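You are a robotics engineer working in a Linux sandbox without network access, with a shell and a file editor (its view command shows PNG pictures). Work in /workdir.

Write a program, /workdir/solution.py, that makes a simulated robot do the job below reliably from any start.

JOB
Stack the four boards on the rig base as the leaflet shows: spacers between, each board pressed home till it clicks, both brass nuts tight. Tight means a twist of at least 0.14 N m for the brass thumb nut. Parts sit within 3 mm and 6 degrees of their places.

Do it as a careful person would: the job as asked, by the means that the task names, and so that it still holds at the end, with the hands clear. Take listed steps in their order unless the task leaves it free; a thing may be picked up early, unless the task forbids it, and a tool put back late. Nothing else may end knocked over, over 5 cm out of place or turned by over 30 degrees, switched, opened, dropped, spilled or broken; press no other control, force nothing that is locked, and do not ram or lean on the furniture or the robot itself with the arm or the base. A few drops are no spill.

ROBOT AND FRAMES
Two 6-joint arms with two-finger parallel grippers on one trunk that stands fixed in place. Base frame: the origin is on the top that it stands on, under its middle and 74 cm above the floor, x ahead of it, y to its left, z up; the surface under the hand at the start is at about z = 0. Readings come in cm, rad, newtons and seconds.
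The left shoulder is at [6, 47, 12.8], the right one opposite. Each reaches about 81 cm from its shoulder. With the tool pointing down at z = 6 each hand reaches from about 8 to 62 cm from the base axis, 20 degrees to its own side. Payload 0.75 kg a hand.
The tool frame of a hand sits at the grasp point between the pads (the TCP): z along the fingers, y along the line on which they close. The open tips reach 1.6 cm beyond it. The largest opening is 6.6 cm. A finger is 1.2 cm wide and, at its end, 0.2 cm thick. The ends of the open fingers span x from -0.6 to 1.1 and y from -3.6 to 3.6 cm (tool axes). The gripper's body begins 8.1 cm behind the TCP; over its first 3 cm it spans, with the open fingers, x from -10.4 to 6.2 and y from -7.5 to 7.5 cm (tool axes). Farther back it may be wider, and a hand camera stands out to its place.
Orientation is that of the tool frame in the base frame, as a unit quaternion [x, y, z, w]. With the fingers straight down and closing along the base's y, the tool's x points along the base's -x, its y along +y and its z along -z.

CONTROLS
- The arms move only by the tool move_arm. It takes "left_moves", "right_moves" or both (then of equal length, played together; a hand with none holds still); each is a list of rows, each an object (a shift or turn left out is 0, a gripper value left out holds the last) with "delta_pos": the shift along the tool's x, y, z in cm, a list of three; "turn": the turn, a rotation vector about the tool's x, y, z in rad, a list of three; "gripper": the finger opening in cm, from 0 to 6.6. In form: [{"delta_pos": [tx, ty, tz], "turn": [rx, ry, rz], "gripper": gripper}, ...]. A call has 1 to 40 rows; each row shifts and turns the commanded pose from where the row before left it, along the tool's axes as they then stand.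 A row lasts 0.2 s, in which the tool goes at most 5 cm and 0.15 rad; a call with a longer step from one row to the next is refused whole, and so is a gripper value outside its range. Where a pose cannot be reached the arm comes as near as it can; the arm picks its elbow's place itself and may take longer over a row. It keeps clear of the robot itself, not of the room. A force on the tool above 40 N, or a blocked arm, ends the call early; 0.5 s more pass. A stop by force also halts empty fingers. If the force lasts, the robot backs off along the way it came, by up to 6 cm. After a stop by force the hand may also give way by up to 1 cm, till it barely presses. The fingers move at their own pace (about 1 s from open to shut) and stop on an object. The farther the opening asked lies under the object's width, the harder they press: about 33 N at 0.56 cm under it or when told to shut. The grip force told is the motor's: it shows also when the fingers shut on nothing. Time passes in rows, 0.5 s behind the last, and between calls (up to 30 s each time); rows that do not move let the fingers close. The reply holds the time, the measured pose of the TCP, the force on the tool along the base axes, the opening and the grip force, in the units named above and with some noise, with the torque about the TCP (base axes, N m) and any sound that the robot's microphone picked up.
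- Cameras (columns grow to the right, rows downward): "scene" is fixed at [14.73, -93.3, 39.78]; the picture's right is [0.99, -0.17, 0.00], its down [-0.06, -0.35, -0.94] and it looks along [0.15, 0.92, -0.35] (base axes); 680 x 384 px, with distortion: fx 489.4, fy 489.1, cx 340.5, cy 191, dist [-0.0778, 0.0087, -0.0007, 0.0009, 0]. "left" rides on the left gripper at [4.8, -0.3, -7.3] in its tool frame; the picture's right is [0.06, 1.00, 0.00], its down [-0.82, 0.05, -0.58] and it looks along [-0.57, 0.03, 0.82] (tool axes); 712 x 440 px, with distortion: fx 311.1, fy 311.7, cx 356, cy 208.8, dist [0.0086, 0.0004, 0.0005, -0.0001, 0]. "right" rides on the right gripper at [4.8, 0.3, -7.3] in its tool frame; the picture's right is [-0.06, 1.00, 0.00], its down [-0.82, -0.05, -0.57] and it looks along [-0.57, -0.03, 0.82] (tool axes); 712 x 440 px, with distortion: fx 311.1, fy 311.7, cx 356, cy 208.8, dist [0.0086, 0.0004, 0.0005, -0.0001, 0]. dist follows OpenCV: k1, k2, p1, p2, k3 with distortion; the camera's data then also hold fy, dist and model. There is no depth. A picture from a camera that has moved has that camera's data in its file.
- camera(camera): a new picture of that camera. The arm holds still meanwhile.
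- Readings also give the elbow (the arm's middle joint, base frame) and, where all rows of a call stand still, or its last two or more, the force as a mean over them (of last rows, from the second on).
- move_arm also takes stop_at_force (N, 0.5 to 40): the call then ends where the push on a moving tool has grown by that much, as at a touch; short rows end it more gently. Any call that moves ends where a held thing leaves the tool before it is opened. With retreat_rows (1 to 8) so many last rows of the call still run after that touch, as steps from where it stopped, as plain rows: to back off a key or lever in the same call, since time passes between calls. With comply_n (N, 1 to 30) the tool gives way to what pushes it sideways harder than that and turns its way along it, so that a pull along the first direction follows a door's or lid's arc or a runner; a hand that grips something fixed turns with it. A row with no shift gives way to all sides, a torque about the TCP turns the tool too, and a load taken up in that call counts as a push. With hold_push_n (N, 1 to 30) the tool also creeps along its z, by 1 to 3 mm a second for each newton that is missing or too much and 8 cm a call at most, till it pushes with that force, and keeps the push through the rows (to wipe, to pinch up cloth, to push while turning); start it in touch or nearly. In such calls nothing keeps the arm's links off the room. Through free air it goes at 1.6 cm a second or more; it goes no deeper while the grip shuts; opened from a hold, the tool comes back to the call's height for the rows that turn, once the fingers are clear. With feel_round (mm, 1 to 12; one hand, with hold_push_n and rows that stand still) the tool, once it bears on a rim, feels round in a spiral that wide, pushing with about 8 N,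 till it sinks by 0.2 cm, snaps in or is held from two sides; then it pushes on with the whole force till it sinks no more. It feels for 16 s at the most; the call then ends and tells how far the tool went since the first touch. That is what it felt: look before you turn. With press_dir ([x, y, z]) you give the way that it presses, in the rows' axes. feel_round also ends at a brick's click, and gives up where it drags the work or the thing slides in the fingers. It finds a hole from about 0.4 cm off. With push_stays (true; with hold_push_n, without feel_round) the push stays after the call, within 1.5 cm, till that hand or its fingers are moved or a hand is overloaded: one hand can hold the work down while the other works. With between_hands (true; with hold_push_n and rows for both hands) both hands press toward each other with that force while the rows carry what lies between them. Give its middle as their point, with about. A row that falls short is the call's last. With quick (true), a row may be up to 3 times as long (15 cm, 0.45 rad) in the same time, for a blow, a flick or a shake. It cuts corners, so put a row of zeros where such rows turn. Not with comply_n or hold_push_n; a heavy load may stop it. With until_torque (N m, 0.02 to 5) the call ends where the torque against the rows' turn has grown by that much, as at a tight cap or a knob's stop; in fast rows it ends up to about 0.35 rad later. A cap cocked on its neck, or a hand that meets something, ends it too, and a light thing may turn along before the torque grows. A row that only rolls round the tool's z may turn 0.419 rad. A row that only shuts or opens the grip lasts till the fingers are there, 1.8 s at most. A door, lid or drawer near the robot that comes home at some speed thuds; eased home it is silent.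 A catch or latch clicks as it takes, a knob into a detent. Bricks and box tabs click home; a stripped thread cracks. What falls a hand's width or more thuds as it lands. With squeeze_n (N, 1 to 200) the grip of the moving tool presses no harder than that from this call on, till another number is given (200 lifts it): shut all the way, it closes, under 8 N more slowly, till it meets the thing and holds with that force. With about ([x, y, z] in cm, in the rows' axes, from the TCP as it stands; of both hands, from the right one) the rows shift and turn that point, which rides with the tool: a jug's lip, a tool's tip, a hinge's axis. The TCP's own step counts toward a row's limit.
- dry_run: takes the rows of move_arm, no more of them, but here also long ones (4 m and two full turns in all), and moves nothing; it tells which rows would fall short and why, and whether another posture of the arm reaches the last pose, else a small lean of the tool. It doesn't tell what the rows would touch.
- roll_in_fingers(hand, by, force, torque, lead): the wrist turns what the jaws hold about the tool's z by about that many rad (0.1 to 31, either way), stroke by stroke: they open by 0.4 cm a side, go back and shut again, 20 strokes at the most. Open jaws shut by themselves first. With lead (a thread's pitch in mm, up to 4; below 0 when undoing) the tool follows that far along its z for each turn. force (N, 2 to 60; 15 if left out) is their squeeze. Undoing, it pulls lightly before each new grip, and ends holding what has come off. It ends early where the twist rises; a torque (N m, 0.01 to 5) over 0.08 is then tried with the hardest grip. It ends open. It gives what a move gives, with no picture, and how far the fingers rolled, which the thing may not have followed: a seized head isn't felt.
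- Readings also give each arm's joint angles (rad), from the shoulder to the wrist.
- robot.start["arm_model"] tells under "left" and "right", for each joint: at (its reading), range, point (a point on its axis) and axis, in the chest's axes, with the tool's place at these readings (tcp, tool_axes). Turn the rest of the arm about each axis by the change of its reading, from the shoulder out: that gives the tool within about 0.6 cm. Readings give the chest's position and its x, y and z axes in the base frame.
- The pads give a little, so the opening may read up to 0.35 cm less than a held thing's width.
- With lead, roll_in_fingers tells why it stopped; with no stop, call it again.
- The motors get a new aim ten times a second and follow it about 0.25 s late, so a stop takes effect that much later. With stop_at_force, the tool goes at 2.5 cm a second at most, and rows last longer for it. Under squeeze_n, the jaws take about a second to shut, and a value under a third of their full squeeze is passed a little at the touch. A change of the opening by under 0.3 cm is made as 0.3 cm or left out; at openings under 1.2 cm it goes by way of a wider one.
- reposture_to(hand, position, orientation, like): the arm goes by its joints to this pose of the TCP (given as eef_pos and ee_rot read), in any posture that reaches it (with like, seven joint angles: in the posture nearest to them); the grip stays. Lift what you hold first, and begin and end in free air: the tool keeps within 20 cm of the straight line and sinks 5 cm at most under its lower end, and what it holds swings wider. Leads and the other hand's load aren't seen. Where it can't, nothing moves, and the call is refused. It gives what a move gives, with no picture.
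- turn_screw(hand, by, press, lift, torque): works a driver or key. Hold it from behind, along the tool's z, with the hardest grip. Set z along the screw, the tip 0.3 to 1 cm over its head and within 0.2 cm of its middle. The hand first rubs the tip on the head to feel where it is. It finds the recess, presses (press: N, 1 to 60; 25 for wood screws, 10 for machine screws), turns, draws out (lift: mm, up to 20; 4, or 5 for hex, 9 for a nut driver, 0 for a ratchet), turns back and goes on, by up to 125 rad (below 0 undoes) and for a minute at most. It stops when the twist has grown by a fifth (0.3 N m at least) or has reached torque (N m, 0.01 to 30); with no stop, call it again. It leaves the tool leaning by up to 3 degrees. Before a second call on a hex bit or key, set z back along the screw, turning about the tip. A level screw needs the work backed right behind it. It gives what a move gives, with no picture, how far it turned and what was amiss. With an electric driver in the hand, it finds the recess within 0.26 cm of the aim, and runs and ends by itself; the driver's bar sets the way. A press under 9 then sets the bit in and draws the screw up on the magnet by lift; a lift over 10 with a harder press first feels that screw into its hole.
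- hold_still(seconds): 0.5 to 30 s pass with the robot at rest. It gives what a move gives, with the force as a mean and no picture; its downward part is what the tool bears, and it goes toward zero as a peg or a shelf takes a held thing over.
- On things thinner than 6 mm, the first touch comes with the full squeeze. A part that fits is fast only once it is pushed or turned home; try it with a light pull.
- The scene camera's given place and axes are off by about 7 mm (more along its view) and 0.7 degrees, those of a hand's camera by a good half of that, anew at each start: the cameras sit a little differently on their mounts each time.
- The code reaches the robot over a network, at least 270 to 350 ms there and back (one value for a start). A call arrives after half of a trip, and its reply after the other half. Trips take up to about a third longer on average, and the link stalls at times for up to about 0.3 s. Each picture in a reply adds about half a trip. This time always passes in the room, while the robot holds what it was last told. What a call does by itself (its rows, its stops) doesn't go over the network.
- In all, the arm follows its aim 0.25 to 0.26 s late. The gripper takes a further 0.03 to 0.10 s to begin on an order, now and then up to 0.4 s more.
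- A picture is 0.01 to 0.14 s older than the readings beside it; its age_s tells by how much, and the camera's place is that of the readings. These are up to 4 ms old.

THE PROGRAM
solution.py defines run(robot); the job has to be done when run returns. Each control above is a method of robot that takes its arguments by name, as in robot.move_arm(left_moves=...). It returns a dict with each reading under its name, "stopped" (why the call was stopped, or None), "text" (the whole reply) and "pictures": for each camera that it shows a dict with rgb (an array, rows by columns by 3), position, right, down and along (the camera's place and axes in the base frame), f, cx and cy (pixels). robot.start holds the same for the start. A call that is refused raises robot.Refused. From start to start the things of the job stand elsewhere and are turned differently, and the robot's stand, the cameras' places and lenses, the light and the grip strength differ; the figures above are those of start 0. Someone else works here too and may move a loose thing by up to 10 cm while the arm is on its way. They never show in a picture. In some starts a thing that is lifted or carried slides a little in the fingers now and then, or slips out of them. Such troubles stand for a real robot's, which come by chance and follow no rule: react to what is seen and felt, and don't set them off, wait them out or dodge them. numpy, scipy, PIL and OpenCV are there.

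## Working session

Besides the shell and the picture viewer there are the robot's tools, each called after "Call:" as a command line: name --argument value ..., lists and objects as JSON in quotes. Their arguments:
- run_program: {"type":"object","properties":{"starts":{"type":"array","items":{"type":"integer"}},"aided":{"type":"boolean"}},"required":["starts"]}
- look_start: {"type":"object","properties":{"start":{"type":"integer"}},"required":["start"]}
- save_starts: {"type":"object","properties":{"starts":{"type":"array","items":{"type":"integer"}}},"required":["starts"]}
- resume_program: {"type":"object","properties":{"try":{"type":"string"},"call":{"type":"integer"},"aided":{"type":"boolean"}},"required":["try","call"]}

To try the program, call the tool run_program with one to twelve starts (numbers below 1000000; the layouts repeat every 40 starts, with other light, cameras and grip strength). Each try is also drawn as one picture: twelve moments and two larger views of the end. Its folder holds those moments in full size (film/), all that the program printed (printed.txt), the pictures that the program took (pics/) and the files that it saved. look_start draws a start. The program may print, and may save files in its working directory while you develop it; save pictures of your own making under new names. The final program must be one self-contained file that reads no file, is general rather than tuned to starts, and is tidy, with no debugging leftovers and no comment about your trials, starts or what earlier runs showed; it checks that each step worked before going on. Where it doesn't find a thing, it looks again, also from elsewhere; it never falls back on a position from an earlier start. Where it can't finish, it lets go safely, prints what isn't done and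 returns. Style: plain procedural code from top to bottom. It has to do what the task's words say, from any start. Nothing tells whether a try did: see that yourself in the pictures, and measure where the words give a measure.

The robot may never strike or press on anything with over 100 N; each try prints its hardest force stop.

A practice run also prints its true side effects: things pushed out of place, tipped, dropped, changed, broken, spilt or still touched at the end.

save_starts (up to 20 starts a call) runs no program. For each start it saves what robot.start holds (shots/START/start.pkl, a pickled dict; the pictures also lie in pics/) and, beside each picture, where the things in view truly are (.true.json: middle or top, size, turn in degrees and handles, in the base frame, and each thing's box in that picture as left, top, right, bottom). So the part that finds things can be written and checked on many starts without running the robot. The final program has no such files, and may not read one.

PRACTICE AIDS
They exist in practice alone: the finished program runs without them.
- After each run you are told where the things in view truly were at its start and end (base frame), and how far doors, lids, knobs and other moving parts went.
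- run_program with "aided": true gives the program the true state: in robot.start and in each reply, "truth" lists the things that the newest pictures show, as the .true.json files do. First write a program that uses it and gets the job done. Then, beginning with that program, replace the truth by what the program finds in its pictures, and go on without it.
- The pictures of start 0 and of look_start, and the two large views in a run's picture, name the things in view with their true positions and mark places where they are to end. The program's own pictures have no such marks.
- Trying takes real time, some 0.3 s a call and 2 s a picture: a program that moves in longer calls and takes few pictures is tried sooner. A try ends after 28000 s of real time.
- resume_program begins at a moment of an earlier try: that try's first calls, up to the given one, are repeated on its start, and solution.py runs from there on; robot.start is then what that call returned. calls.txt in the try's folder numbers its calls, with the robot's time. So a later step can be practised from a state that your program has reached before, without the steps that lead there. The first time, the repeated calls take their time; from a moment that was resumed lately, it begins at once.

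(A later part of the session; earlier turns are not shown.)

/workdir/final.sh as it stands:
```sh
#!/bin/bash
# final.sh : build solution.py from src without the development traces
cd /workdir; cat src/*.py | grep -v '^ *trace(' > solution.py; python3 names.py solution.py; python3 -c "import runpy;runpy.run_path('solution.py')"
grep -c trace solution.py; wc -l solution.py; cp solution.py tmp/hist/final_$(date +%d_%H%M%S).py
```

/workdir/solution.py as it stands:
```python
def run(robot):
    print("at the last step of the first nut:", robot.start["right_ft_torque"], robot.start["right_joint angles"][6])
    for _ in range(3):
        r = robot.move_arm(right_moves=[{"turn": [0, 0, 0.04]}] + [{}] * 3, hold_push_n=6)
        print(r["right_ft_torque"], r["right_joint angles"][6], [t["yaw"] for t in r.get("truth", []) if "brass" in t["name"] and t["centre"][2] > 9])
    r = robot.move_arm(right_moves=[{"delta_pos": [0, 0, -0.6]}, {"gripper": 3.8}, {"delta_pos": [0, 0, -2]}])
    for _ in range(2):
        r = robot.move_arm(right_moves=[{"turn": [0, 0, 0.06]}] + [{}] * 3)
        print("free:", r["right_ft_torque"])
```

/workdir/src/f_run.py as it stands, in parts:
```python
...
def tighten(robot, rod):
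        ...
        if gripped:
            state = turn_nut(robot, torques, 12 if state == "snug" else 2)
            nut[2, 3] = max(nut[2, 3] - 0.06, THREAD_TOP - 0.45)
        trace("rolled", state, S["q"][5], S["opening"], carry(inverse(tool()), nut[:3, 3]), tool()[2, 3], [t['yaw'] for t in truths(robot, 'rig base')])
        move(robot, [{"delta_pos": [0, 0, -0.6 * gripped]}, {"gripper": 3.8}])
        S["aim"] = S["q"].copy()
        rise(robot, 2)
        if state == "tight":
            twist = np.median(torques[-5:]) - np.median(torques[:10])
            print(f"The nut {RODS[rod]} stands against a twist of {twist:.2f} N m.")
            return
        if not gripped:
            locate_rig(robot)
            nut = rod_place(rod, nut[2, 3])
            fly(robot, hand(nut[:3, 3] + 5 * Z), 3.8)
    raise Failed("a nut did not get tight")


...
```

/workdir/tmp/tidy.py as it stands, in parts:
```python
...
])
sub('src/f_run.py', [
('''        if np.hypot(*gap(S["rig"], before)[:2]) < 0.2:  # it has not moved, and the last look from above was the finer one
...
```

Call:
resume_program --try "038_start2015" --call 412 --aided true

```text
start 2015: the program ran to its end; ended at 779 s after 6 calls; force stops 0; side effects: none; picture: runs/039_start2015/film.png
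truly, at the start (base frame, cm): nylon spacer middle [17.2, -12.9, 0.8], turned -106.0 degrees; nylon spacer middle [22.9, -19.1, 0.8], turned -114.0 degrees; nylon spacer middle [13.5, -14.0, 0.8], turned -58.0 degrees; nylon spacer middle [16.7, -22.9, 0.8], turned -115.0 degrees; nylon spacer middle [13.7, -7.0, 0.8], turned -101.0 degrees; nylon spacer middle [20.0, -29.1, 0.8], turned 128.0 degrees; nylon spacer middle [12.1, 2.7, 0.8], turned 86.0 degrees; nylon spacer middle [16.0, -31.1, 0.8], turned -123.0 degrees; green rig board middle [38.3, -37.1, 1.1], turned -75.0 degrees; red rig board middle [30.6, 0.5, 1.1], turned -89.0 degrees; blue rig board middle [28.5, -38.0, 1.1], turned -84.0 degrees; white rig board middle [40.5, 0.9, 1.1], turned 134.0 degrees; brass thumb nut middle [16.4, -18.3, 0.9], turned -106.0 degrees; brass thumb nut middle [22.3, -12.8, 0.9], turned -90.0 degrees; thumb nut middle [23.0, 41.2, 11.4], turned -90.0 degrees; cage lid middle [23.0, 34.0, 11.5], turned -90.0 degrees
truly, at the end (base frame, cm): nylon spacer middle [29.9, -21.2, 4.3], turned -179.0 degrees; nylon spacer middle [29.9, -21.2, 6.0], turned -116.0 degrees; nylon spacer middle [29.9, -21.2, 2.6], turned 76.0 degrees; nylon spacer middle [29.9, -21.2, 7.7], turned 30.0 degrees; green rig board middle [30.5, -17.0, 3.5], turned -90.0 degrees; red rig board middle [30.5, -17.0, 5.2], turned -90.0 degrees; blue rig board middle [30.5, -17.0, 6.9], turned -90.0 degrees; white rig board middle [30.5, -17.0, 8.6], turned -90.0 degrees; brass thumb nut middle [29.9, -21.2, 9.5], turned -180.0 degrees; brass thumb nut middle [22.3, -12.8, 0.9], turned -90.0 degrees; rig base middle [30.5, -17.0, 4.8], turned -90.0 degrees; thumb nut middle [23.0, 41.2, 11.4],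 turned -90.0 degrees; cage lid middle [23.0, 34.0, 11.5], turned -90.0 degrees; new card middle [23.0, 35.4, 6.6], turned -90.0 degrees; program card middle [23.0, 32.6, 6.6], turned -90.0 degrees; leaflet middle [59.0, 34.0, 13.3], turned -90.0 degrees
at the last step of the first nut: [-0.29, 0.11, 0.57] 1.742
[-0.29, 0.08, 0.45] 1.777 [-180.0]
[-0.16, 0.21, 0.4] 1.826 [-180.0]
[-0.26, 0.06, 0.46] 1.857 [-180.0]
free: [-0.06, -0.06, 0.14]
free: [-0.12, -0.01, 0.15]
```

```bash
cd /workdir; python3 - <<'E'
p='src/f_run.py'; s=open(p).read()
s=s.replace('''            twist = np.median(torques[-5:]) - np.median(torques[:10])
            print(f"The nut {RODS[rod]} stands against a twist of {twist:.2f} N m.")
''','''            twist = sorted(torques)[-2] - np.median(torques[:10])
            print(f"The nut {RODS[rod]} is tightened with a twist of {twist:.2f} N m.")
''')
open(p,'w').write(s)
E
./final.sh
```

```text
undefined: [] unused: ['run']
1
1376 solution.py
```

Call:
run_program --starts '[2000,2059,2100,2141,2182,2224,2266,2308,2349,2390,2433,2475]' --aided false

```text
start 2000: the program ran to its end; ended at 941 s after 499 calls; force stops 0; side effects: none; picture: runs/040_start2000/film.png
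truly, at the start (base frame, cm): nylon spacer middle [17.9, -22.2, 0.8], turned -118.0 degrees; nylon spacer middle [25.3, -23.9, 0.8], turned -116.0 degrees; nylon spacer middle [25.8, -13.7, 0.8], turned -59.0 degrees; nylon spacer middle [16.2, -27.7, 0.8], turned -119.0 degrees; nylon spacer middle [19.0, -18.4, 0.8], turned -109.0 degrees; nylon spacer middle [28.0, -29.1, 0.8], turned -72.0 degrees; nylon spacer middle [21.8, -1.8, 0.8], turned 18.0 degrees; nylon spacer middle [18.7, -34.9, 0.8], turned 158.0 degrees; green rig board middle [42.8, -36.8, 1.1], turned -76.0 degrees; red rig board middle [33.4, -4.6, 1.1], turned -94.0 degrees; blue rig board middle [34.1, -38.7, 1.1], turned -86.0 degrees; white rig board middle [41.9, -7.4, 1.1], turned -92.0 degrees; brass thumb nut middle [27.8, -19.2, 0.9], turned -92.0 degrees; brass thumb nut middle [19.9, -27.4, 0.9], turned -171.0 degrees; thumb nut middle [28.0, 36.2, 11.4], turned -90.0 degrees; cage lid middle [28.0, 29.0, 11.5], turned -90.0 degrees
truly, at the end (base frame, cm): nylon spacer middle [34.9, -26.1, 4.3], turned -138.0 degrees; nylon spacer middle [34.9, -26.2, 2.6], turned -75.0 degrees; nylon spacer middle [34.9, -26.2, 7.7], turned -161.0 degrees; nylon spacer middle [34.9, -26.2, 6.0], turned 114.0 degrees; green rig board middle [35.5, -21.9, 3.5], turned -90.0 degrees; red rig board middle [35.5, -21.9, 5.2], turned -90.0 degrees; blue rig board middle [35.5, -21.9, 6.9], turned -90.0 degrees; white rig board middle [35.5, -21.9, 8.6], turned -90.0 degrees; brass thumb nut middle [34.9, -26.1, 9.5], turned -107.0 degrees; brass thumb nut middle [34.9, -17.7, 9.5], turned 120.0 degrees; thumb nut middle [28.0, 36.2, 11.4], turned -90.0 degrees; cage lid middle [28.0, 29.0, 11.5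], turned -90.0 degrees; rig base middle [35.5, -21.9, 4.8], turned -90.0 degrees; card stand middle [27.0, 44.0, 2.2], turned -90.0 degrees; thumb nut middle [28.0, 21.8, 11.4], turned -90.0 degrees; card cage middle [28.0, 29.0, 5.8], turned -90.0 degrees
The nut on the right rod is tightened with a twist of 0.33 N m.
The nut on the left rod is tightened with a twist of 0.27 N m.
The four boards are stacked and clicked home, and both nuts are tight.

start 2059: the program ran to its end; ended at 1070 s after 553 calls; force stops 0; side effects: none; picture: runs/040_start2059/film.png
truly, at the start (base frame, cm): nylon spacer middle [27.8, -11.2, 0.8], turned -114.0 degrees; nylon spacer middle [17.4, -16.7, 0.8], turned 83.0 degrees; nylon spacer middle [16.5, -6.1, 0.8], turned -78.0 degrees; nylon spacer middle [34.1, -22.1, 0.8], turned -97.0 degrees; nylon spacer middle [22.7, 3.7, 0.8], turned -57.0 degrees; nylon spacer middle [23.1, -28.1, 0.8], turned -66.0 degrees; nylon spacer middle [20.0, -0.6, 0.8], turned -52.0 degrees; nylon spacer middle [24.9, -36.1, 0.8], turned 76.0 degrees; green rig board middle [42.1, -26.7, 1.1], turned -91.0 degrees; red rig board middle [32.9, 4.9, 1.1], turned -86.0 degrees; blue rig board middle [33.8, -31.4, 1.1], turned -79.0 degrees; white rig board middle [41.1, 4.6, 1.1], turned -89.0 degrees; brass thumb nut middle [23.1, -14.5, 0.9], turned -114.0 degrees; brass thumb nut middle [18.4, -11.7, 0.9], turned 1.0 degrees; rig base middle [35.5, -12.0, 4.8], turned -90.0 degrees; red tray middle [28.3, 21.4, 1.3], turned -90.0 degrees
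truly, at the end (base frame, cm): nylon spacer middle [34.9, -16.1, 6.0], turned -114.0 degrees; nylon spacer middle [34.8, -7.8, 7.7], turned -179.0 degrees; nylon spacer middle [34.8, -16.1, 4.3], turned -133.0 degrees; green rig board middle [35.5, -11.9, 3.5], turned -90.0 degrees; red rig board middle [35.5, -11.9, 5.2], turned -90.0 degrees; blue rig board middle [35.5, -11.9, 6.9], turned -90.0 degrees; white rig board middle [35.5, -11.9, 8.6], turned -90.0 degrees; brass thumb nut middle [34.9, -16.1, 9.5], turned -151.0 degrees; brass thumb nut middle [34.8, -7.7, 9.5], turned -68.0 degrees; cage lid middle [28.0, 39.0, 11.5], turned -90.0 degrees; thumb nut middle [28.0, 31.8, 11.4], turned -90.0 degrees; processor card middle [28.0, 43.2, 6.6], turned -90.0 degrees; new card middle [28.0, 40.4, 6.6], turned -90.0 degrees; program card middle [28.0, 37.6, 6.6], turned -90.0 degrees; serial card middle [28.0, 34.8, 6.6], turned -90.0 degrees; card cage middle [28.0, 39.0, 5.8], turned -90.0 degrees
The nut on the right rod is tightened with a twist of 0.38 N m.
The nut on the left rod is tightened with a twist of 0.35 N m.
The four boards are stacked and clicked home, and both nuts are tight.

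start 2100: the program ran to its end; ended at 921 s after 488 calls; force stops 0; side effects: none; picture: runs/040_start2100/film.png
truly, at the start (base frame, cm): nylon spacer middle [33.5, -12.1, 0.8], turned -75.0 degrees; nylon spacer middle [25.0, -30.0, 0.8], turned 91.0 degrees; nylon spacer middle [15.0, -21.0, 0.8], turned -84.0 degrees; nylon spacer middle [17.1, -30.5, 0.8], turned -93.0 degrees; nylon spacer middle [20.9, -7.5, 0.8], turned 151.0 degrees; nylon spacer middle [20.2, -38.0, 0.8], turned -97.0 degrees; nylon spacer middle [27.0, -12.6, 0.8], turned -119.0 degrees; nylon spacer middle [24.0, -43.7, 0.8], turned -108.0 degrees; green rig board middle [41.4, -42.2, 1.1], turned -95.0 degrees; red rig board middle [33.9, -1.4, 1.1], turned -91.0 degrees; blue rig board middle [32.8, -36.7, 1.1], turned -78.0 degrees; white rig board middle [44.5, -0.9, 1.1], turned -71.0 degrees; brass thumb nut middle [24.3, -19.7, 0.9], turned -66.0 degrees; brass thumb nut middle [23.6, -24.8, 0.9], turned -111.0 degrees; cage lid middle [28.0, 29.0, 11.5], turned -90.0 degrees; rig base middle [35.5, -22.0, 4.8], turned -90.0 degrees
truly, at the end (base frame, cm): nylon spacer middle [34.9, -26.2, 2.6], turned 47.0 degrees; nylon spacer middle [35.0, -26.2, 7.7], turned 91.0 degrees; nylon spacer middle [34.9, -26.1, 6.0], turned -134.0 degrees; nylon spacer middle [34.9, -26.2, 4.3], turned 146.0 degrees; green rig board middle [35.5, -22.0, 3.5], turned -90.0 degrees; red rig board middle [35.5, -22.0, 5.2], turned -90.0 degrees; blue rig board middle [35.5, -22.0, 6.9], turned -90.0 degrees; white rig board middle [35.5, -22.0, 8.6], turned -90.0 degrees; brass thumb nut middle [34.9, -26.2, 9.5], turned -90.0 degrees; brass thumb nut middle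 [34.9, -17.8, 9.5], turned -151.0 degrees; cage lid middle [28.0, 29.0, 11.5], turned -90.0 degrees; rig base middle [35.5, -22.0, 4.8], turned -90.0 degrees; card cage middle [28.0, 29.0, 5.8], turned -90.0 degrees; leaflet middle [64.0, 29.0, 13.3], turned -90.0 degrees; leaflet middle [57.4, -33.3, 13.3], turned -91.0 degrees; black cartridge middle [27.0, -67.6, 0.9], turned -84.0 degrees
The nut on the right rod is tightened with a twist of 0.38 N m.
The nut on the left rod is tightened with a twist of 0.37 N m.
The four boards are stacked and clicked home, and both nuts are tight.

start 2141: the program ran to its end; ended at 936 s after 490 calls; force stops 0; side effects: none; picture: runs/040_start2141/film.png
truly, at the start (base frame, cm): nylon spacer middle [17.8, -24.0, 0.8], turned -114.0 degrees; nylon spacer middle [28.8, -31.7, 0.8], turned 175.0 degrees; nylon spacer middle [28.9, -10.0, 0.8], turned -107.0 degrees; nylon spacer middle [26.4, -26.2, 0.8], turned -58.0 degrees; nylon spacer middle [16.9, -17.2, 0.8], turned -92.0 degrees; nylon spacer middle [17.8, -32.9, 0.8], turned -107.0 degrees; nylon spacer middle [26.0, -1.3, 0.8], turned -97.0 degrees; nylon spacer middle [20.1, -35.8, 0.8], turned -53.0 degrees; green rig board middle [41.1, -37.0, 1.1], turned -86.0 degrees; red rig board middle [35.5, -4.6, 1.1], turned -101.0 degrees; blue rig board middle [32.2, -41.9, 1.1], turned -100.0 degrees; white rig board middle [44.4, -8.2, 1.1], turned -84.0 degrees; brass thumb nut middle [27.3, -20.0, 0.9], turned -78.0 degrees; brass thumb nut middle [22.9, -21.5, 0.9], turned -104.0 degrees; thumb nut middle [28.0, 36.2, 11.4], turned -90.0 degrees; card stand middle [27.0, 44.0, 2.2], turned -90.0 degrees
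truly, at the end (base frame, cm): nylon spacer middle [34.8, -26.1, 2.6], turned -179.0 degrees; nylon spacer middle [34.8, -26.2, 4.3], turned -82.0 degrees; nylon spacer middle [34.8, -26.1, 7.7], turned -161.0 degrees; nylon spacer middle [34.8, -26.1, 6.0], turned -155.0 degrees; green rig board middle [35.4, -21.9, 3.5], turned -90.0 degrees; red rig board middle [35.4, -21.9, 5.2], turned -90.0 degrees; blue rig board middle [35.4, -21.9, 6.9], turned -90.0 degrees; white rig board middle [35.4, -21.9, 8.6], turned -90.0 degrees; brass thumb nut middle [34.8, -26.1, 9.5], turned -94.0 degrees; thumb nut middle [28.0, 36.2, 11.4], turned -90.0 degrees; card stand middle [27.0, 44.0, 2.2], turned -90.0 degrees; cage lid middle [28.0, 29.0, 11.5], turned -90.0 degrees; card cage middle [28.0, 29.0, 5.8], turned -90.0 degrees; thumb nut middle [28.0, 21.8, 11.4], turned -90.0 degrees; rig base middle [35.4, -21.9, 4.8], turned -90.0 degrees; leaflet middle [64.0, 29.0, 13.3], turned -90.0 degrees
The nut on the right rod is tightened with a twist of 0.30 N m.
The nut on the left rod is tightened with a twist of 0.29 N m.
The four boards are stacked and clicked home, and both nuts are tight.

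start 2182: the program ran to its end; ended at 1203 s after 593 calls; force stops 0; side effects: none; picture: runs/040_start2182/film.png
truly, at the start (base frame, cm): nylon spacer middle [18.0, -22.9, 0.8], turned -67.0 degrees; nylon spacer middle [25.2, -9.3, 0.8], turned -98.0 degrees; nylon spacer middle [19.5, -38.4, 0.8], turned -75.0 degrees; nylon spacer middle [34.3, 3.4, 0.8], turned -66.0 degrees; nylon spacer middle [33.9, -47.7, 0.8], turned -144.0 degrees; green rig board middle [42.2, -40.9, 1.1], turned -110.0 degrees; red rig board middle [34.1, -6.8, 1.1], turned -111.0 degrees; blue rig board middle [32.7, -36.9, 1.1], turned -84.0 degrees; white rig board middle [46.6, -10.8, 1.1], turned -70.0 degrees; brass thumb nut middle [22.8, -20.0, 0.9], turned 180.0 degrees; brass thumb nut middle [26.5, -24.7, 0.9], turned -99.0 degrees; thumb nut middle [28.0, 36.2, 11.4], turned -90.0 degrees; processor card middle [28.0, 33.2, 6.6], turned -90.0 degrees; cage lid middle [28.0, 29.0, 11.5], turned -90.0 degrees; new card middle [28.0, 30.4, 6.6], turned -90.0 degrees; card stand middle [27.0, 44.0, 2.2], turned -90.0 degrees
truly, at the end (base frame, cm): green rig board middle [35.4, -22.0, 3.5], turned -89.0 degrees; red rig board middle [35.4, -22.0, 5.2], turned -89.0 degrees; blue rig board middle [35.4, -22.0, 6.9], turned -89.0 degrees; white rig board middle [35.4, -22.0, 8.6], turned -89.0 degrees; brass thumb nut middle [34.8, -17.8, 9.5], turned -147.0 degrees; brass thumb nut middle [34.9, -26.2, 9.5], turned -89.0 degrees; thumb nut middle [28.0, 36.2, 11.4], turned -90.0 degrees; processor card middle [28.0, 33.2, 6.6], turned -90.0 degrees; cage lid middle [28.0, 29.0, 11.5], turned -90.0 degrees; new card middle [28.0,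 30.4, 6.6], turned -90.0 degrees; card stand middle [27.0, 44.0, 2.2], turned -90.0 degrees; program card middle [28.0, 27.6, 6.6], turned -90.0 degrees; rig base middle [35.4, -22.0, 4.8], turned -89.0 degrees; card cage middle [28.0, 29.0, 5.8], turned -90.0 degrees; thumb nut middle [28.0, 21.8, 11.4], turned -90.0 degrees; leaflet middle [64.0, 29.0, 13.3], turned -90.0 degrees
The nut on the right rod left the fingers.
The nut on the right rod is tightened with a twist of 0.34 N m.
The nut on the left rod is tightened with a twist of 0.30 N m.
The four boards are stacked and clicked home, and both nuts are tight.

start 2224: the program ran to its end; ended at 962 s after 492 calls; force stops 0; side effects: none; picture: runs/040_start2224/film.png
truly, at the start (base frame, cm): nylon spacer middle [24.0, -11.8, 0.8], turned -80.0 degrees; nylon spacer middle [22.1, -19.6, 0.8], turned -125.0 degrees; nylon spacer middle [16.7, -10.5, 0.8], turned -118.0 degrees; nylon spacer middle [12.8, -25.2, 0.8], turned -116.0 degrees; nylon spacer middle [12.3, -9.9, 0.8], turned -175.0 degrees; nylon spacer middle [28.1, -46.1, 0.8], turned -116.0 degrees; nylon spacer middle [15.6, -3.2, 0.8], turned -102.0 degrees; nylon spacer middle [11.3, -31.1, 0.8], turned -113.0 degrees; green rig board middle [37.4, -38.8, 1.1], turned -80.0 degrees; red rig board middle [27.9, -4.6, 1.1], turned -89.0 degrees; blue rig board middle [27.9, -36.5, 1.1], turned -93.0 degrees; white rig board middle [36.5, -4.0, 1.1], turned -100.0 degrees; brass thumb nut middle [16.4, -24.1, 0.9], turned -81.0 degrees; brass thumb nut middle [22.5, -26.6, 0.9], turned -103.0 degrees; red tray middle [23.3, 11.4, 1.3], turned -90.0 degrees; leaflet middle [52.8, -29.9, 13.3], turned -89.0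 degrees
truly, at the end (base frame, cm): nylon spacer middle [29.8, -26.2, 2.6], turned -170.0 degrees; nylon spacer middle [29.8, -17.7, 7.7], turned -134.0 degrees; nylon spacer middle [29.8, -26.2, 6.0], turned -178.0 degrees; nylon spacer middle [29.9, -26.2, 7.7], turned 101.0 degrees; nylon spacer middle [29.9, -17.7, 2.6], turned -118.0 degrees; nylon spacer middle [29.9, -17.7, 4.3], turned 179.0 degrees; nylon spacer middle [29.8, -17.7, 6.0], turned 177.0 degrees; green rig board middle [30.5, -21.9, 3.5], turned -90.0 degrees; red rig board middle [30.5, -21.9, 5.2], turned -90.0 degrees; blue rig board middle [30.5, -21.9, 6.9], turned -90.0 degrees; white rig board middle [30.5, -21.9, 8.6], turned -90.0 degrees; brass thumb nut middle [29.9, -26.1, 9.5], turned -161.0 degrees; brass thumb nut middle [29.9, -17.7, 9.5], turned -135.0 degrees; cage lid middle [23.0, 29.0, 11.5], turned -90.0 degrees; card cage middle [23.0, 29.0, 5.8], turned -90.0 degrees; rig base middle [30.5, -21.9, 4.8], turned -90.0 degrees
The nut on the right rod is tightened with a twist of 0.39 N m.
The nut on the left rod is tightened with a twist of 0.41 N m.
The four boards are stacked and clicked home, and both nuts are tight.

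start 2266: the program ran to its end; ended at 964 s after 491 calls; force stops 0; side effects: none; picture: runs/040_start2266/film.png
truly, at the start (base frame, cm): nylon spacer middle [21.6, -22.9, 0.8], turned -113.0 degrees; nylon spacer middle [21.2, -19.6, 0.8], turned -102.0 degrees; nylon spacer middle [16.7, -30.2, 0.8], turned -58.0 degrees; nylon spacer middle [29.3, -12.5, 0.8], turned -132.0 degrees; nylon spacer middle [12.4, -30.2, 0.8], turned -120.0 degrees; nylon spacer middle [14.2, -10.6, 0.8], turned -107.0 degrees; nylon spacer middle [20.5, -35.1, 0.8], turned -110.0 degrees; green rig board middle [43.6, -39.4, 1.1], turned -116.0 degrees; red rig board middle [33.6, -4.5, 1.1], turned -99.0 degrees; blue rig board middle [33.8, -38.8, 1.1], turned -92.0 degrees; white rig board middle [44.4, -3.6, 1.1], turned -62.0 degrees; brass thumb nut middle [26.0, -20.9, 0.9], turned -180.0 degrees; brass thumb nut middle [26.9, -25.4, 0.9], turned -100.0 degrees; red tray middle [28.3, 11.4, 1.3], turned -90.0 degrees; thumb nut middle [28.0, 21.8, 11.4], turned -90.0 degrees; serial card middle [28.0, 24.8, 6.6], turned -90.0 degrees
truly, at the end (base frame, cm): nylon spacer middle [34.8, -17.7, 4.3], turned -113.0 degrees; nylon spacer middle [34.9, -26.2, 4.3], turned -163.0 degrees; nylon spacer middle [34.9, -26.1, 6.0], turned -114.0 degrees; nylon spacer middle [34.8, -17.7, 7.7], turned 136.0 degrees; nylon spacer middle [34.8, -17.7, 6.0], turned 176.0 degrees; nylon spacer middle [34.9, -26.1, 7.7], turned -180.0 degrees; nylon spacer middle [34.8, -17.7, 2.6], turned -136.0 degrees; green rig board middle [35.5, -21.9, 3.5], turned -90.0 degrees; red rig board middle [35.5, -21.9, 5.2], turned -90.0 degrees; blue rig board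 middle [35.5, -21.9, 6.9], turned -90.0 degrees; white rig board middle [35.5, -21.9, 8.6], turned -90.0 degrees; brass thumb nut middle [34.9, -17.7, 9.5], turned 166.0 degrees; brass thumb nut middle [34.9, -26.1, 9.5], turned -125.0 degrees; cage lid middle [28.0, 29.0, 11.5], turned -90.0 degrees; program card middle [28.0, 27.6, 6.6], turned -90.0 degrees; thumb nut middle [28.0, 21.8, 11.4], turned -90.0 degrees
The nut on the right rod is tightened with a twist of 0.32 N m.
The nut on the left rod is tightened with a twist of 0.29 N m.
The four boards are stacked and clicked home, and both nuts are tight.

start 2308: the program ran to its end; ended at 997 s after 522 calls; force stops 0; side effects: none; picture: runs/040_start2308/film.png
truly, at the start (base frame, cm): nylon spacer middle [20.3, -13.1, 0.8], turned -85.0 degrees; nylon spacer middle [21.0, -25.9, 0.8], turned -91.0 degrees; nylon spacer middle [18.7, -18.1, 0.8], turned -80.0 degrees; nylon spacer middle [19.2, -29.3, 0.8], turned -106.0 degrees; nylon spacer middle [20.6, -6.0, 0.8], turned -140.0 degrees; nylon spacer middle [13.9, -31.3, 0.8], turned -113.0 degrees; nylon spacer middle [20.1, 0.5, 0.8], turned -63.0 degrees; nylon spacer middle [21.8, -39.8, 0.8], turned -54.0 degrees; green rig board middle [41.7, -36.1, 1.1], turned -87.0 degrees; red rig board middle [32.1, -4.7, 1.1], turned -100.0 degrees; blue rig board middle [31.4, -38.9, 1.1], turned -93.0 degrees; white rig board middle [43.4, -7.9, 1.1], turned -89.0 degrees; brass thumb nut middle [23.1, -21.0, 0.9], turned -90.0 degrees; brass thumb nut middle [27.5, -17.1, 0.9], turned -102.0 degrees; cage lid middle [28.0, 29.0, 11.5], turned -90.0 degrees; card stand middle [27.0, 44.0, 2.2], turned -90.0 degrees
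truly, at the end (base frame, cm): nylon spacer middle [34.9, -17.7, 2.6], turned -151.0 degrees; nylon spacer middle [35.0, -26.1, 4.3], turned -144.0 degrees; nylon spacer middle [34.9, -17.7, 7.7], turned -139.0 degrees; nylon spacer middle [34.9, -26.1, 6.0], turned -158.0 degrees; nylon spacer middle [35.0, -17.7, 4.3], turned 150.0 degrees; nylon spacer middle [34.9, -17.8, 6.0], turned -175.0 degrees; nylon spacer middle [35.0, -26.1, 7.7], turned -135.0 degrees; nylon spacer middle [35.0, -26.1, 2.6], turned -83.0 degrees; green rig board middle [35.5, -21.9, 3.5], turned -90.0 degrees; red rig board middle [35.5, -21.9, 5.2], turned -90.0 degrees; blue rig board middle [35.5, -21.9, 6.9], turned -90.0 degrees; white rig board middle [35.5, -21.9, 8.6], turned -90.0 degrees; brass thumb nut middle [35.0, -26.1, 9.5], turned -135.0 degrees; brass thumb nut middle [34.9, -17.7, 9.5], turned -91.0 degrees; cage lid middle [28.0, 29.0, 11.5], turned -90.0 degrees; rig base middle [35.5, -21.9, 4.8], turned -90.0 degrees
The nut on the right rod is tightened with a twist of 0.34 N m.
The nut on the left rod is tightened with a twist of 0.51 N m.
The four boards are stacked and clicked home, and both nuts are tight.

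start 2349: the program ran to its end; ended at 1033 s after 535 calls; force stops 0; side effects: none; picture: runs/040_start2349/film.png
truly, at the start (base frame, cm): nylon spacer middle [17.8, -21.2, 0.8], turned -98.0 degrees; nylon spacer middle [28.2, -21.1, 0.8], turned -91.0 degrees; nylon spacer middle [19.2, -10.6, 0.8], turned -58.0 degrees; nylon spacer middle [20.8, -31.3, 0.8], turned 105.0 degrees; nylon spacer middle [24.1, -9.3, 0.8], turned 34.0 degrees; nylon spacer middle [22.2, -40.0, 0.8], turned -59.0 degrees; nylon spacer middle [25.2, 1.2, 0.8], turned -87.0 degrees; nylon spacer middle [26.9, -47.4, 0.8], turned -80.0 degrees; green rig board middle [41.6, -40.9, 1.1], turned -90.0 degrees; red rig board middle [32.0, -4.9, 1.1], turned -93.0 degrees; blue rig board middle [33.5, -38.9, 1.1], turned -94.0 degrees; white rig board middle [42.0, -6.9, 1.1], turned -91.0 degrees; brass thumb nut middle [20.7, -16.9, 0.9], turned -176.0 degrees; brass thumb nut middle [23.8, -26.3, 0.9], turned -88.0 degrees; thumb nut middle [28.0, 36.2, 11.4], turned -90.0 degrees; cage lid middle [28.0, 29.0, 11.5], turned -90.0 degrees
truly, at the end (base frame, cm): nylon spacer middle [34.8, -26.1, 7.7], turned -152.0 degrees; nylon spacer middle [34.9, -26.1, 6.0], turned 45.0 degrees; nylon spacer middle [34.8, -26.1, 4.3], turned -46.0 degrees; nylon spacer middle [34.9, -26.1, 2.6], turned -82.0 degrees; green rig board middle [35.5, -21.9, 3.5], turned -90.0 degrees; red rig board middle [35.5, -21.9, 5.2], turned -90.0 degrees; blue rig board middle [35.5, -21.9, 6.9], turned -90.0 degrees; white rig board middle [35.5, -21.9, 8.6], turned -90.0 degrees; brass thumb nut middle [34.9, -26.1, 9.5], turned 121.0 degrees; brass thumb nut middle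 [34.9, -17.7, 9.5], turned -149.0 degrees; thumb nut middle [28.0, 36.2, 11.4], turned -90.0 degrees; cage lid middle [28.0, 29.0, 11.5], turned -90.0 degrees; card stand middle [27.0, 44.0, 2.2], turned -90.0 degrees; rig base middle [35.5, -21.9, 4.8], turned -90.0 degrees; card cage middle [28.0, 29.0, 5.8], turned -90.0 degrees; thumb nut middle [28.0, 21.8, 11.4], turned -90.0 degrees
The nut on the right rod is tightened with a twist of 0.28 N m.
The nut on the left rod is tightened with a twist of 0.32 N m.
The four boards are stacked and clicked home, and both nuts are tight.

start 2390: the program ran to its end; ended at 929 s after 486 calls; force stops 0; side effects: none; picture: runs/040_start2390/film.png
truly, at the start (base frame, cm): nylon spacer middle [13.8, -17.8, 0.8], turned -70.0 degrees; nylon spacer middle [22.4, -30.0, 0.8], turned -54.0 degrees; nylon spacer middle [18.3, -11.1, 0.8], turned -88.0 degrees; nylon spacer middle [11.1, -27.8, 0.8], turned -70.0 degrees; nylon spacer middle [18.4, -6.5, 0.8], turned -44.0 degrees; nylon spacer middle [12.4, -6.2, 0.8], turned -74.0 degrees; nylon spacer middle [13.6, -36.1, 0.8], turned -85.0 degrees; green rig board middle [38.0, -37.7, 1.1], turned -72.0 degrees; red rig board middle [27.1, -7.5, 1.1], turned -91.0 degrees; blue rig board middle [28.4, -42.4, 1.1], turned -81.0 degrees; white rig board middle [37.6, -7.1, 1.1], turned -66.0 degrees; brass thumb nut middle [18.3, -18.0, 0.9], turned -75.0 degrees; brass thumb nut middle [16.4, -24.9, 0.9], turned -102.0 degrees; red tray middle [23.3, 11.4, 1.3], turned -90.0 degrees; thumb nut middle [23.0, 21.8, 11.4], turned -90.0 degrees; serial card middle [23.0, 24.8, 6.6], turned -90.0 degrees
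truly, at the end (base frame, cm): nylon spacer middle [29.9, -17.7, 7.7], turned -144.0 degrees; nylon spacer middle [29.8, -26.1, 4.3], turned -99.0 degrees; nylon spacer middle [29.9, -17.7, 2.6], turned -161.0 degrees; nylon spacer middle [29.9, -17.7, 6.0], turned -138.0 degrees; nylon spacer middle [29.9, -17.8, 4.3], turned -135.0 degrees; nylon spacer middle [29.9, -26.1, 7.7], turned -156.0 degrees; nylon spacer middle [29.9, -26.2, 6.0], turned -142.0 degrees; green rig board middle [30.5, -21.9, 3.5], turned -90.0 degrees; red rig board middle [30.5, -21.9, 5.2], turned -90.0 degrees; blue rig board middle [30.5, -21.9, 6.9], turned -91.0 degrees; white rig board middle [30.5, -21.9, 8.6], turned -91.0 degrees; brass thumb nut middle [29.9, -17.7, 9.5], turned -108.0 degrees; brass thumb nut middle [29.9, -26.1, 9.5], turned 176.0 degrees; cage lid middle [23.0, 29.0, 11.5], turned -90.0 degrees; thumb nut middle [23.0, 21.8, 11.4], turned -90.0 degrees; serial card middle [23.0, 24.8, 6.6], turned -90.0 degrees
The nut on the right rod is tightened with a twist of 0.34 N m.
The nut on the left rod is tightened with a twist of 0.39 N m.
The four boards are stacked and clicked home, and both nuts are tight.

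start 2433: the program ran to its end; ended at 1008 s after 501 calls; force stops 0; side effects: none; picture: runs/040_start2433/film.png
truly, at the start (base frame, cm): nylon spacer middle [17.9, -23.0, 0.8], turned -70.0 degrees; nylon spacer middle [21.9, -32.2, 0.8], turned -93.0 degrees; nylon spacer middle [24.9, -12.9, 0.8], turned -76.0 degrees; nylon spacer middle [26.3, -27.4, 0.8], turned -119.0 degrees; nylon spacer middle [25.9, -5.1, 0.8], turned -154.0 degrees; nylon spacer middle [32.5, -45.5, 0.8], turned -98.0 degrees; nylon spacer middle [18.8, -3.1, 0.8], turned -123.0 degrees; nylon spacer middle [15.3, -30.6, 0.8], turned -104.0 degrees; green rig board middle [42.9, -38.3, 1.1], turned -119.0 degrees; red rig board middle [33.3, -6.0, 1.1], turned -93.0 degrees; blue rig board middle [33.5, -38.0, 1.1], turned -92.0 degrees; white rig board middle [41.4, -0.5, 1.1], turned -92.0 degrees; brass thumb nut middle [26.0, -21.4, 0.9], turned 58.0 degrees; brass thumb nut middle [22.1, -26.5, 0.9], turned -75.0 degrees; red tray middle [28.3, 11.4, 1.3], turned -90.0 degrees; thumb nut middle [28.0, 21.8, 11.4], turned -90.0 degrees
truly, at the end (base frame, cm): nylon spacer middle [34.8, -17.8, 6.0], turned -135.0 degrees; nylon spacer middle [34.9, -26.1, 6.0], turned -135.0 degrees; nylon spacer middle [34.9, -26.1, 4.3], turned -136.0 degrees; nylon spacer middle [34.9, -26.1, 2.6], turned 137.0 degrees; nylon spacer middle [34.8, -17.7, 4.3], turned -94.0 degrees; nylon spacer middle [34.9, -26.1, 7.7], turned 163.0 degrees; nylon spacer middle [34.8, -17.7, 7.7], turned -178.0 degrees; green rig board middle [35.5, -21.9, 3.5], turned -90.0 degrees; red rig board middle [35.5, -21.9, 5.2], turned -90.0 degrees; blue rig board middle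 [35.5, -21.9, 6.9], turned -90.0 degrees; white rig board middle [35.5, -21.9, 8.6], turned -90.0 degrees; brass thumb nut middle [34.9, -26.1, 9.5], turned 27.0 degrees; brass thumb nut middle [34.9, -17.7, 9.5], turned -151.0 degrees; cage lid middle [28.0, 29.0, 11.5], turned -90.0 degrees; thumb nut middle [28.0, 21.8, 11.4], turned -90.0 degrees; card cage middle [28.0, 29.0, 5.8], turned -90.0 degrees
The nut on the right rod is tightened with a twist of 0.44 N m.
The nut on the left rod is tightened with a twist of 0.26 N m.
The four boards are stacked and clicked home, and both nuts are tight.

start 2475: the program ran to its end; ended at 941 s after 487 calls; force stops 0; side effects: none; picture: runs/040_start2475/film.png
truly, at the start (base frame, cm): nylon spacer middle [26.6, -22.5, 0.8], turned -83.0 degrees; nylon spacer middle [25.0, -26.0, 0.8], turned -108.0 degrees; nylon spacer middle [24.2, -9.8, 0.8], turned -119.0 degrees; nylon spacer middle [26.8, -30.7, 0.8], turned -115.0 degrees; nylon spacer middle [16.6, -9.2, 0.8], turned -60.0 degrees; nylon spacer middle [26.2, -38.9, 0.8], turned -158.0 degrees; nylon spacer middle [22.0, 0.4, 0.8], turned -92.0 degrees; nylon spacer middle [17.1, -36.5, 0.8], turned -85.0 degrees; green rig board middle [43.9, -39.4, 1.1], turned -142.0 degrees; red rig board middle [35.0, -7.2, 1.1], turned -114.0 degrees; blue rig board middle [32.5, -38.3, 1.1], turned -92.0 degrees; white rig board middle [45.3, -16.8, 1.1], turned -91.0 degrees; brass thumb nut middle [27.1, -18.7, 0.9], turned -96.0 degrees; brass thumb nut middle [19.8, -26.2, 0.9], turned 83.0 degrees; thumb nut middle [28.0, 36.2, 11.4], turned -90.0 degrees; cage lid middle [28.0, 29.0, 11.5], turned -90.0 degrees
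truly, at the end (base frame, cm): green rig board middle [35.5, -21.9, 3.5], turned -90.0 degrees; red rig board middle [35.5, -21.9, 5.2], turned -90.0 degrees; blue rig board middle [35.5, -21.9, 6.9], turned -90.0 degrees; white rig board middle [35.5, -21.9, 8.6], turned -90.0 degrees; brass thumb nut middle [34.9, -17.7, 9.5], turned -104.0 degrees; brass thumb nut middle [34.9, -26.1, 9.5], turned 12.0 degrees; thumb nut middle [28.0, 36.2, 11.4], turned -90.0 degrees; cage lid middle [28.0, 29.0, 11.5], turned -90.0 degrees; card stand middle [27.0, 44.0, 2.2], turned -90.0 degrees; rig base middle [35.5, -21.9, 4.8], turned -90.0 degrees; card cage middle [28.0, 29.0, 5.8], turned -90.0 degrees; thumb nut middle [28.0, 21.8, 11.4], turned -90.0 degrees; serial card middle [28.0, 24.8, 6.6], turned -90.0 degrees; leaflet middle [64.0, 29.0, 13.3], turned -90.0 degrees; black cartridge middle [27.0, -67.6, 0.9], turned -84.0 degrees; leaflet middle [61.4, -26.9, 13.3], turned -90.0 degrees
The nut on the right rod is tightened with a twist of 0.29 N m.
The nut on the left rod is tightened with a twist of 0.29 N m.
The four boards are stacked and clicked home, and both nuts are tight.
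```

```bash
cd /workdir; cp solution.py tmp/final_040.py; ls runs/040_start2141/film | tr '\n' ' '; python3 - <<'E'
import cv2,glob,numpy as np
a=cv2.imread('runs/040_start2141/film.png')[600:]; b=cv2.imread('runs/040_start2182/film.png')[600:]
cv2.imwrite('tmp/a.png',np.vstack([a,b]))
T=[]
for d in sorted(glob.glob('runs/040_*')):
    f=sorted(glob.glob(d+'/pics/*right.png'))[-1]; T.append(cv2.putText(cv2.resize(cv2.imread(f)[:300,130:580],(300,200)),d[-4:],(3,18),0,.6,(0,255,255),2))
cv2.imwrite('tmp/b.png',np.vstack([np.hstack(T[i:i+4]) for i in (0,4,8)]))
E
```

```text
00_0s.png 01_40s.png 02_77s.png 03_117s.png 04_168s.png 05_231s.png 06_289s.png 07_406s.png 08_562s.png 09_748s.png 10_834s.png 11_936s.png 
```

View /workdir/tmp/a.png

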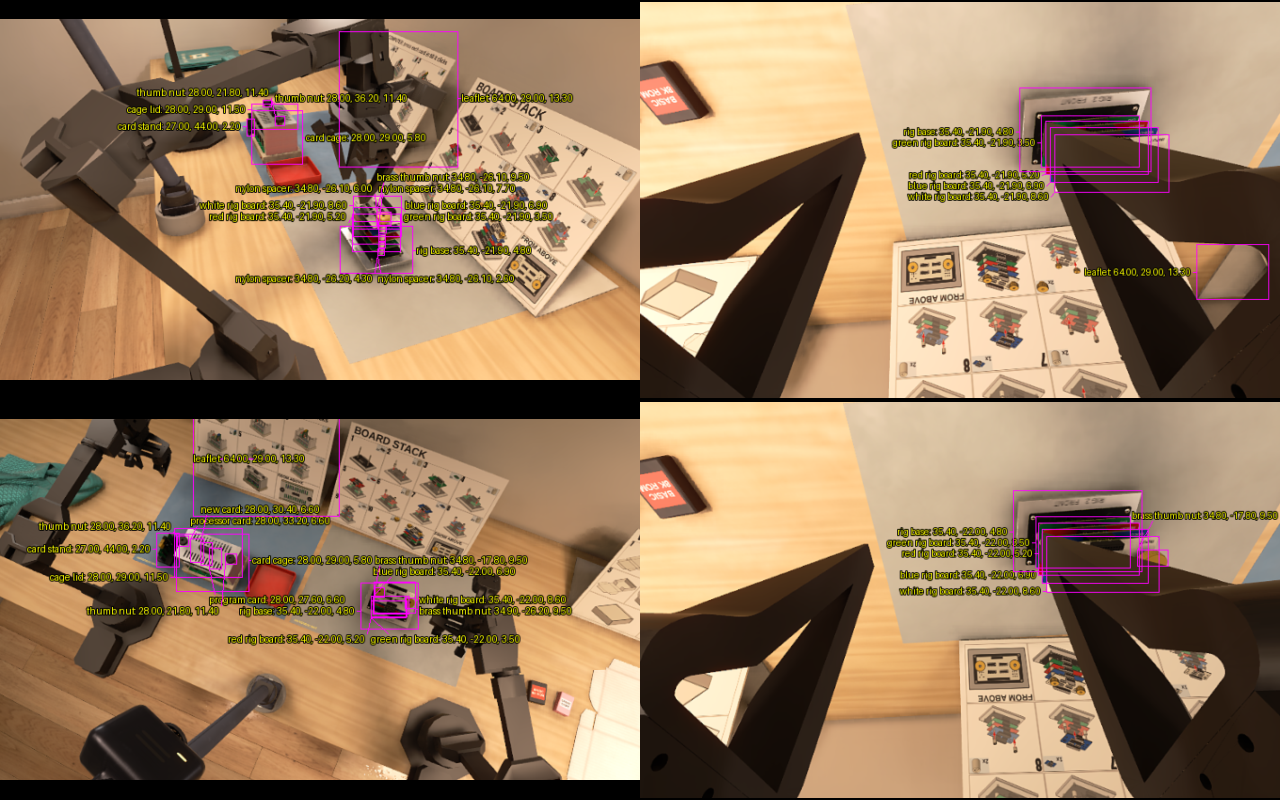

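View /workdir/tmp/b.png

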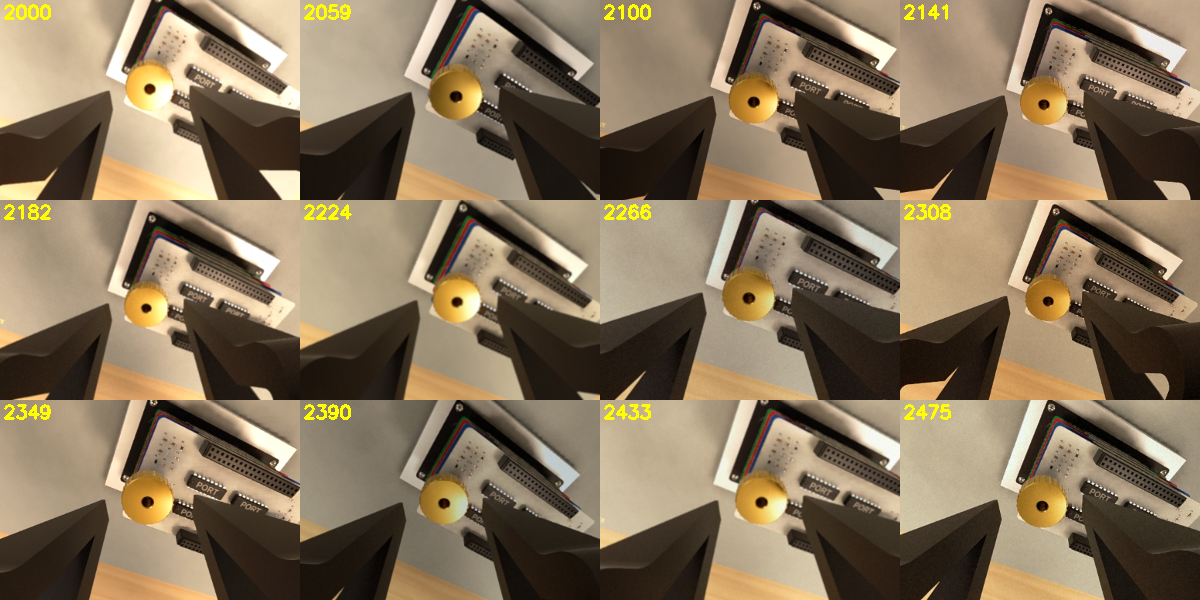

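```bash
cd /workdir; python3 - <<'E'
import cv2,glob,numpy as np
F=sorted(glob.glob('runs/040_start2182/pics/*right.png')); print(len(F),[f.split('/')[-1][:3] for f in F][-50:])
E
grep camera runs/040_start2182/calls.txt | awk '{printf "%s:%s ",$1,$2}' | tail -c 560
```

```text
118 ['369', '371', '373', '380', '394', '399', '410', '420', '431', '442', '452', '463', '480', '482', '484', '486', '489', '491', '493', '495', '497', '499', '501', '504', '506', '508', '510', '512', '514', '516', '519', '521', '523', '525', '527', '529', '531', '533', '536', '549', '551', '558', '568', '573', '583', '594', '604', '615', '625', '635']
 295:505.5 299:511.1 304:518.1 312:531.9 322:547.2 324:549.6 326:552.9 328:557.4 335:567.8 348:592.0 353:600.4 363:624.7 373:648.9 383:673.0 393:697.2 403:722.5 413:748.1 429:784.7 431:792.0 433:797.2 435:803.6 437:808.2 439:816.0 441:823.4 443:828.8 445:833.4 447:839.1 449:848.6 451:851.7 453:861.6 455:872.1 457:878.0 459:887.4 461:889.6 463:895.7 465:905.1 467:911.2 469:917.4 471:924.5 473:934.8 475:938.5 477:942.5 479:947.7 481:954.4 494:986.6 496:990.0 503:1002.1 512:1015.1 517:1023.4 527:1047.5 537:1071.5 547:1095.7 557:1119.9 567:1144.0 577:1168.2 
```

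```bash
cd /workdir; python3 - <<'E'
import cv2,glob,numpy as np
F=sorted(glob.glob('runs/040_start2182/pics/*right.png'))
C=[l.split()[0] for l in open('runs/040_start2182/calls.txt') if 'camera' in l]
M=dict(zip(C[::-1],F[::-1]))
T=[cv2.putText(cv2.resize(cv2.imread(M[c])[:330],(534,248)),c,(3,18),0,.7,(0,255,255),2) for c in ['312','322','324','326','328','429','431','433','435','437','479','481']]
cv2.imwrite('tmp/a.png',np.vstack([np.hstack(T[i:i+3]) for i in (0,3,6,9)]))
E
```

```text
(no output)
```

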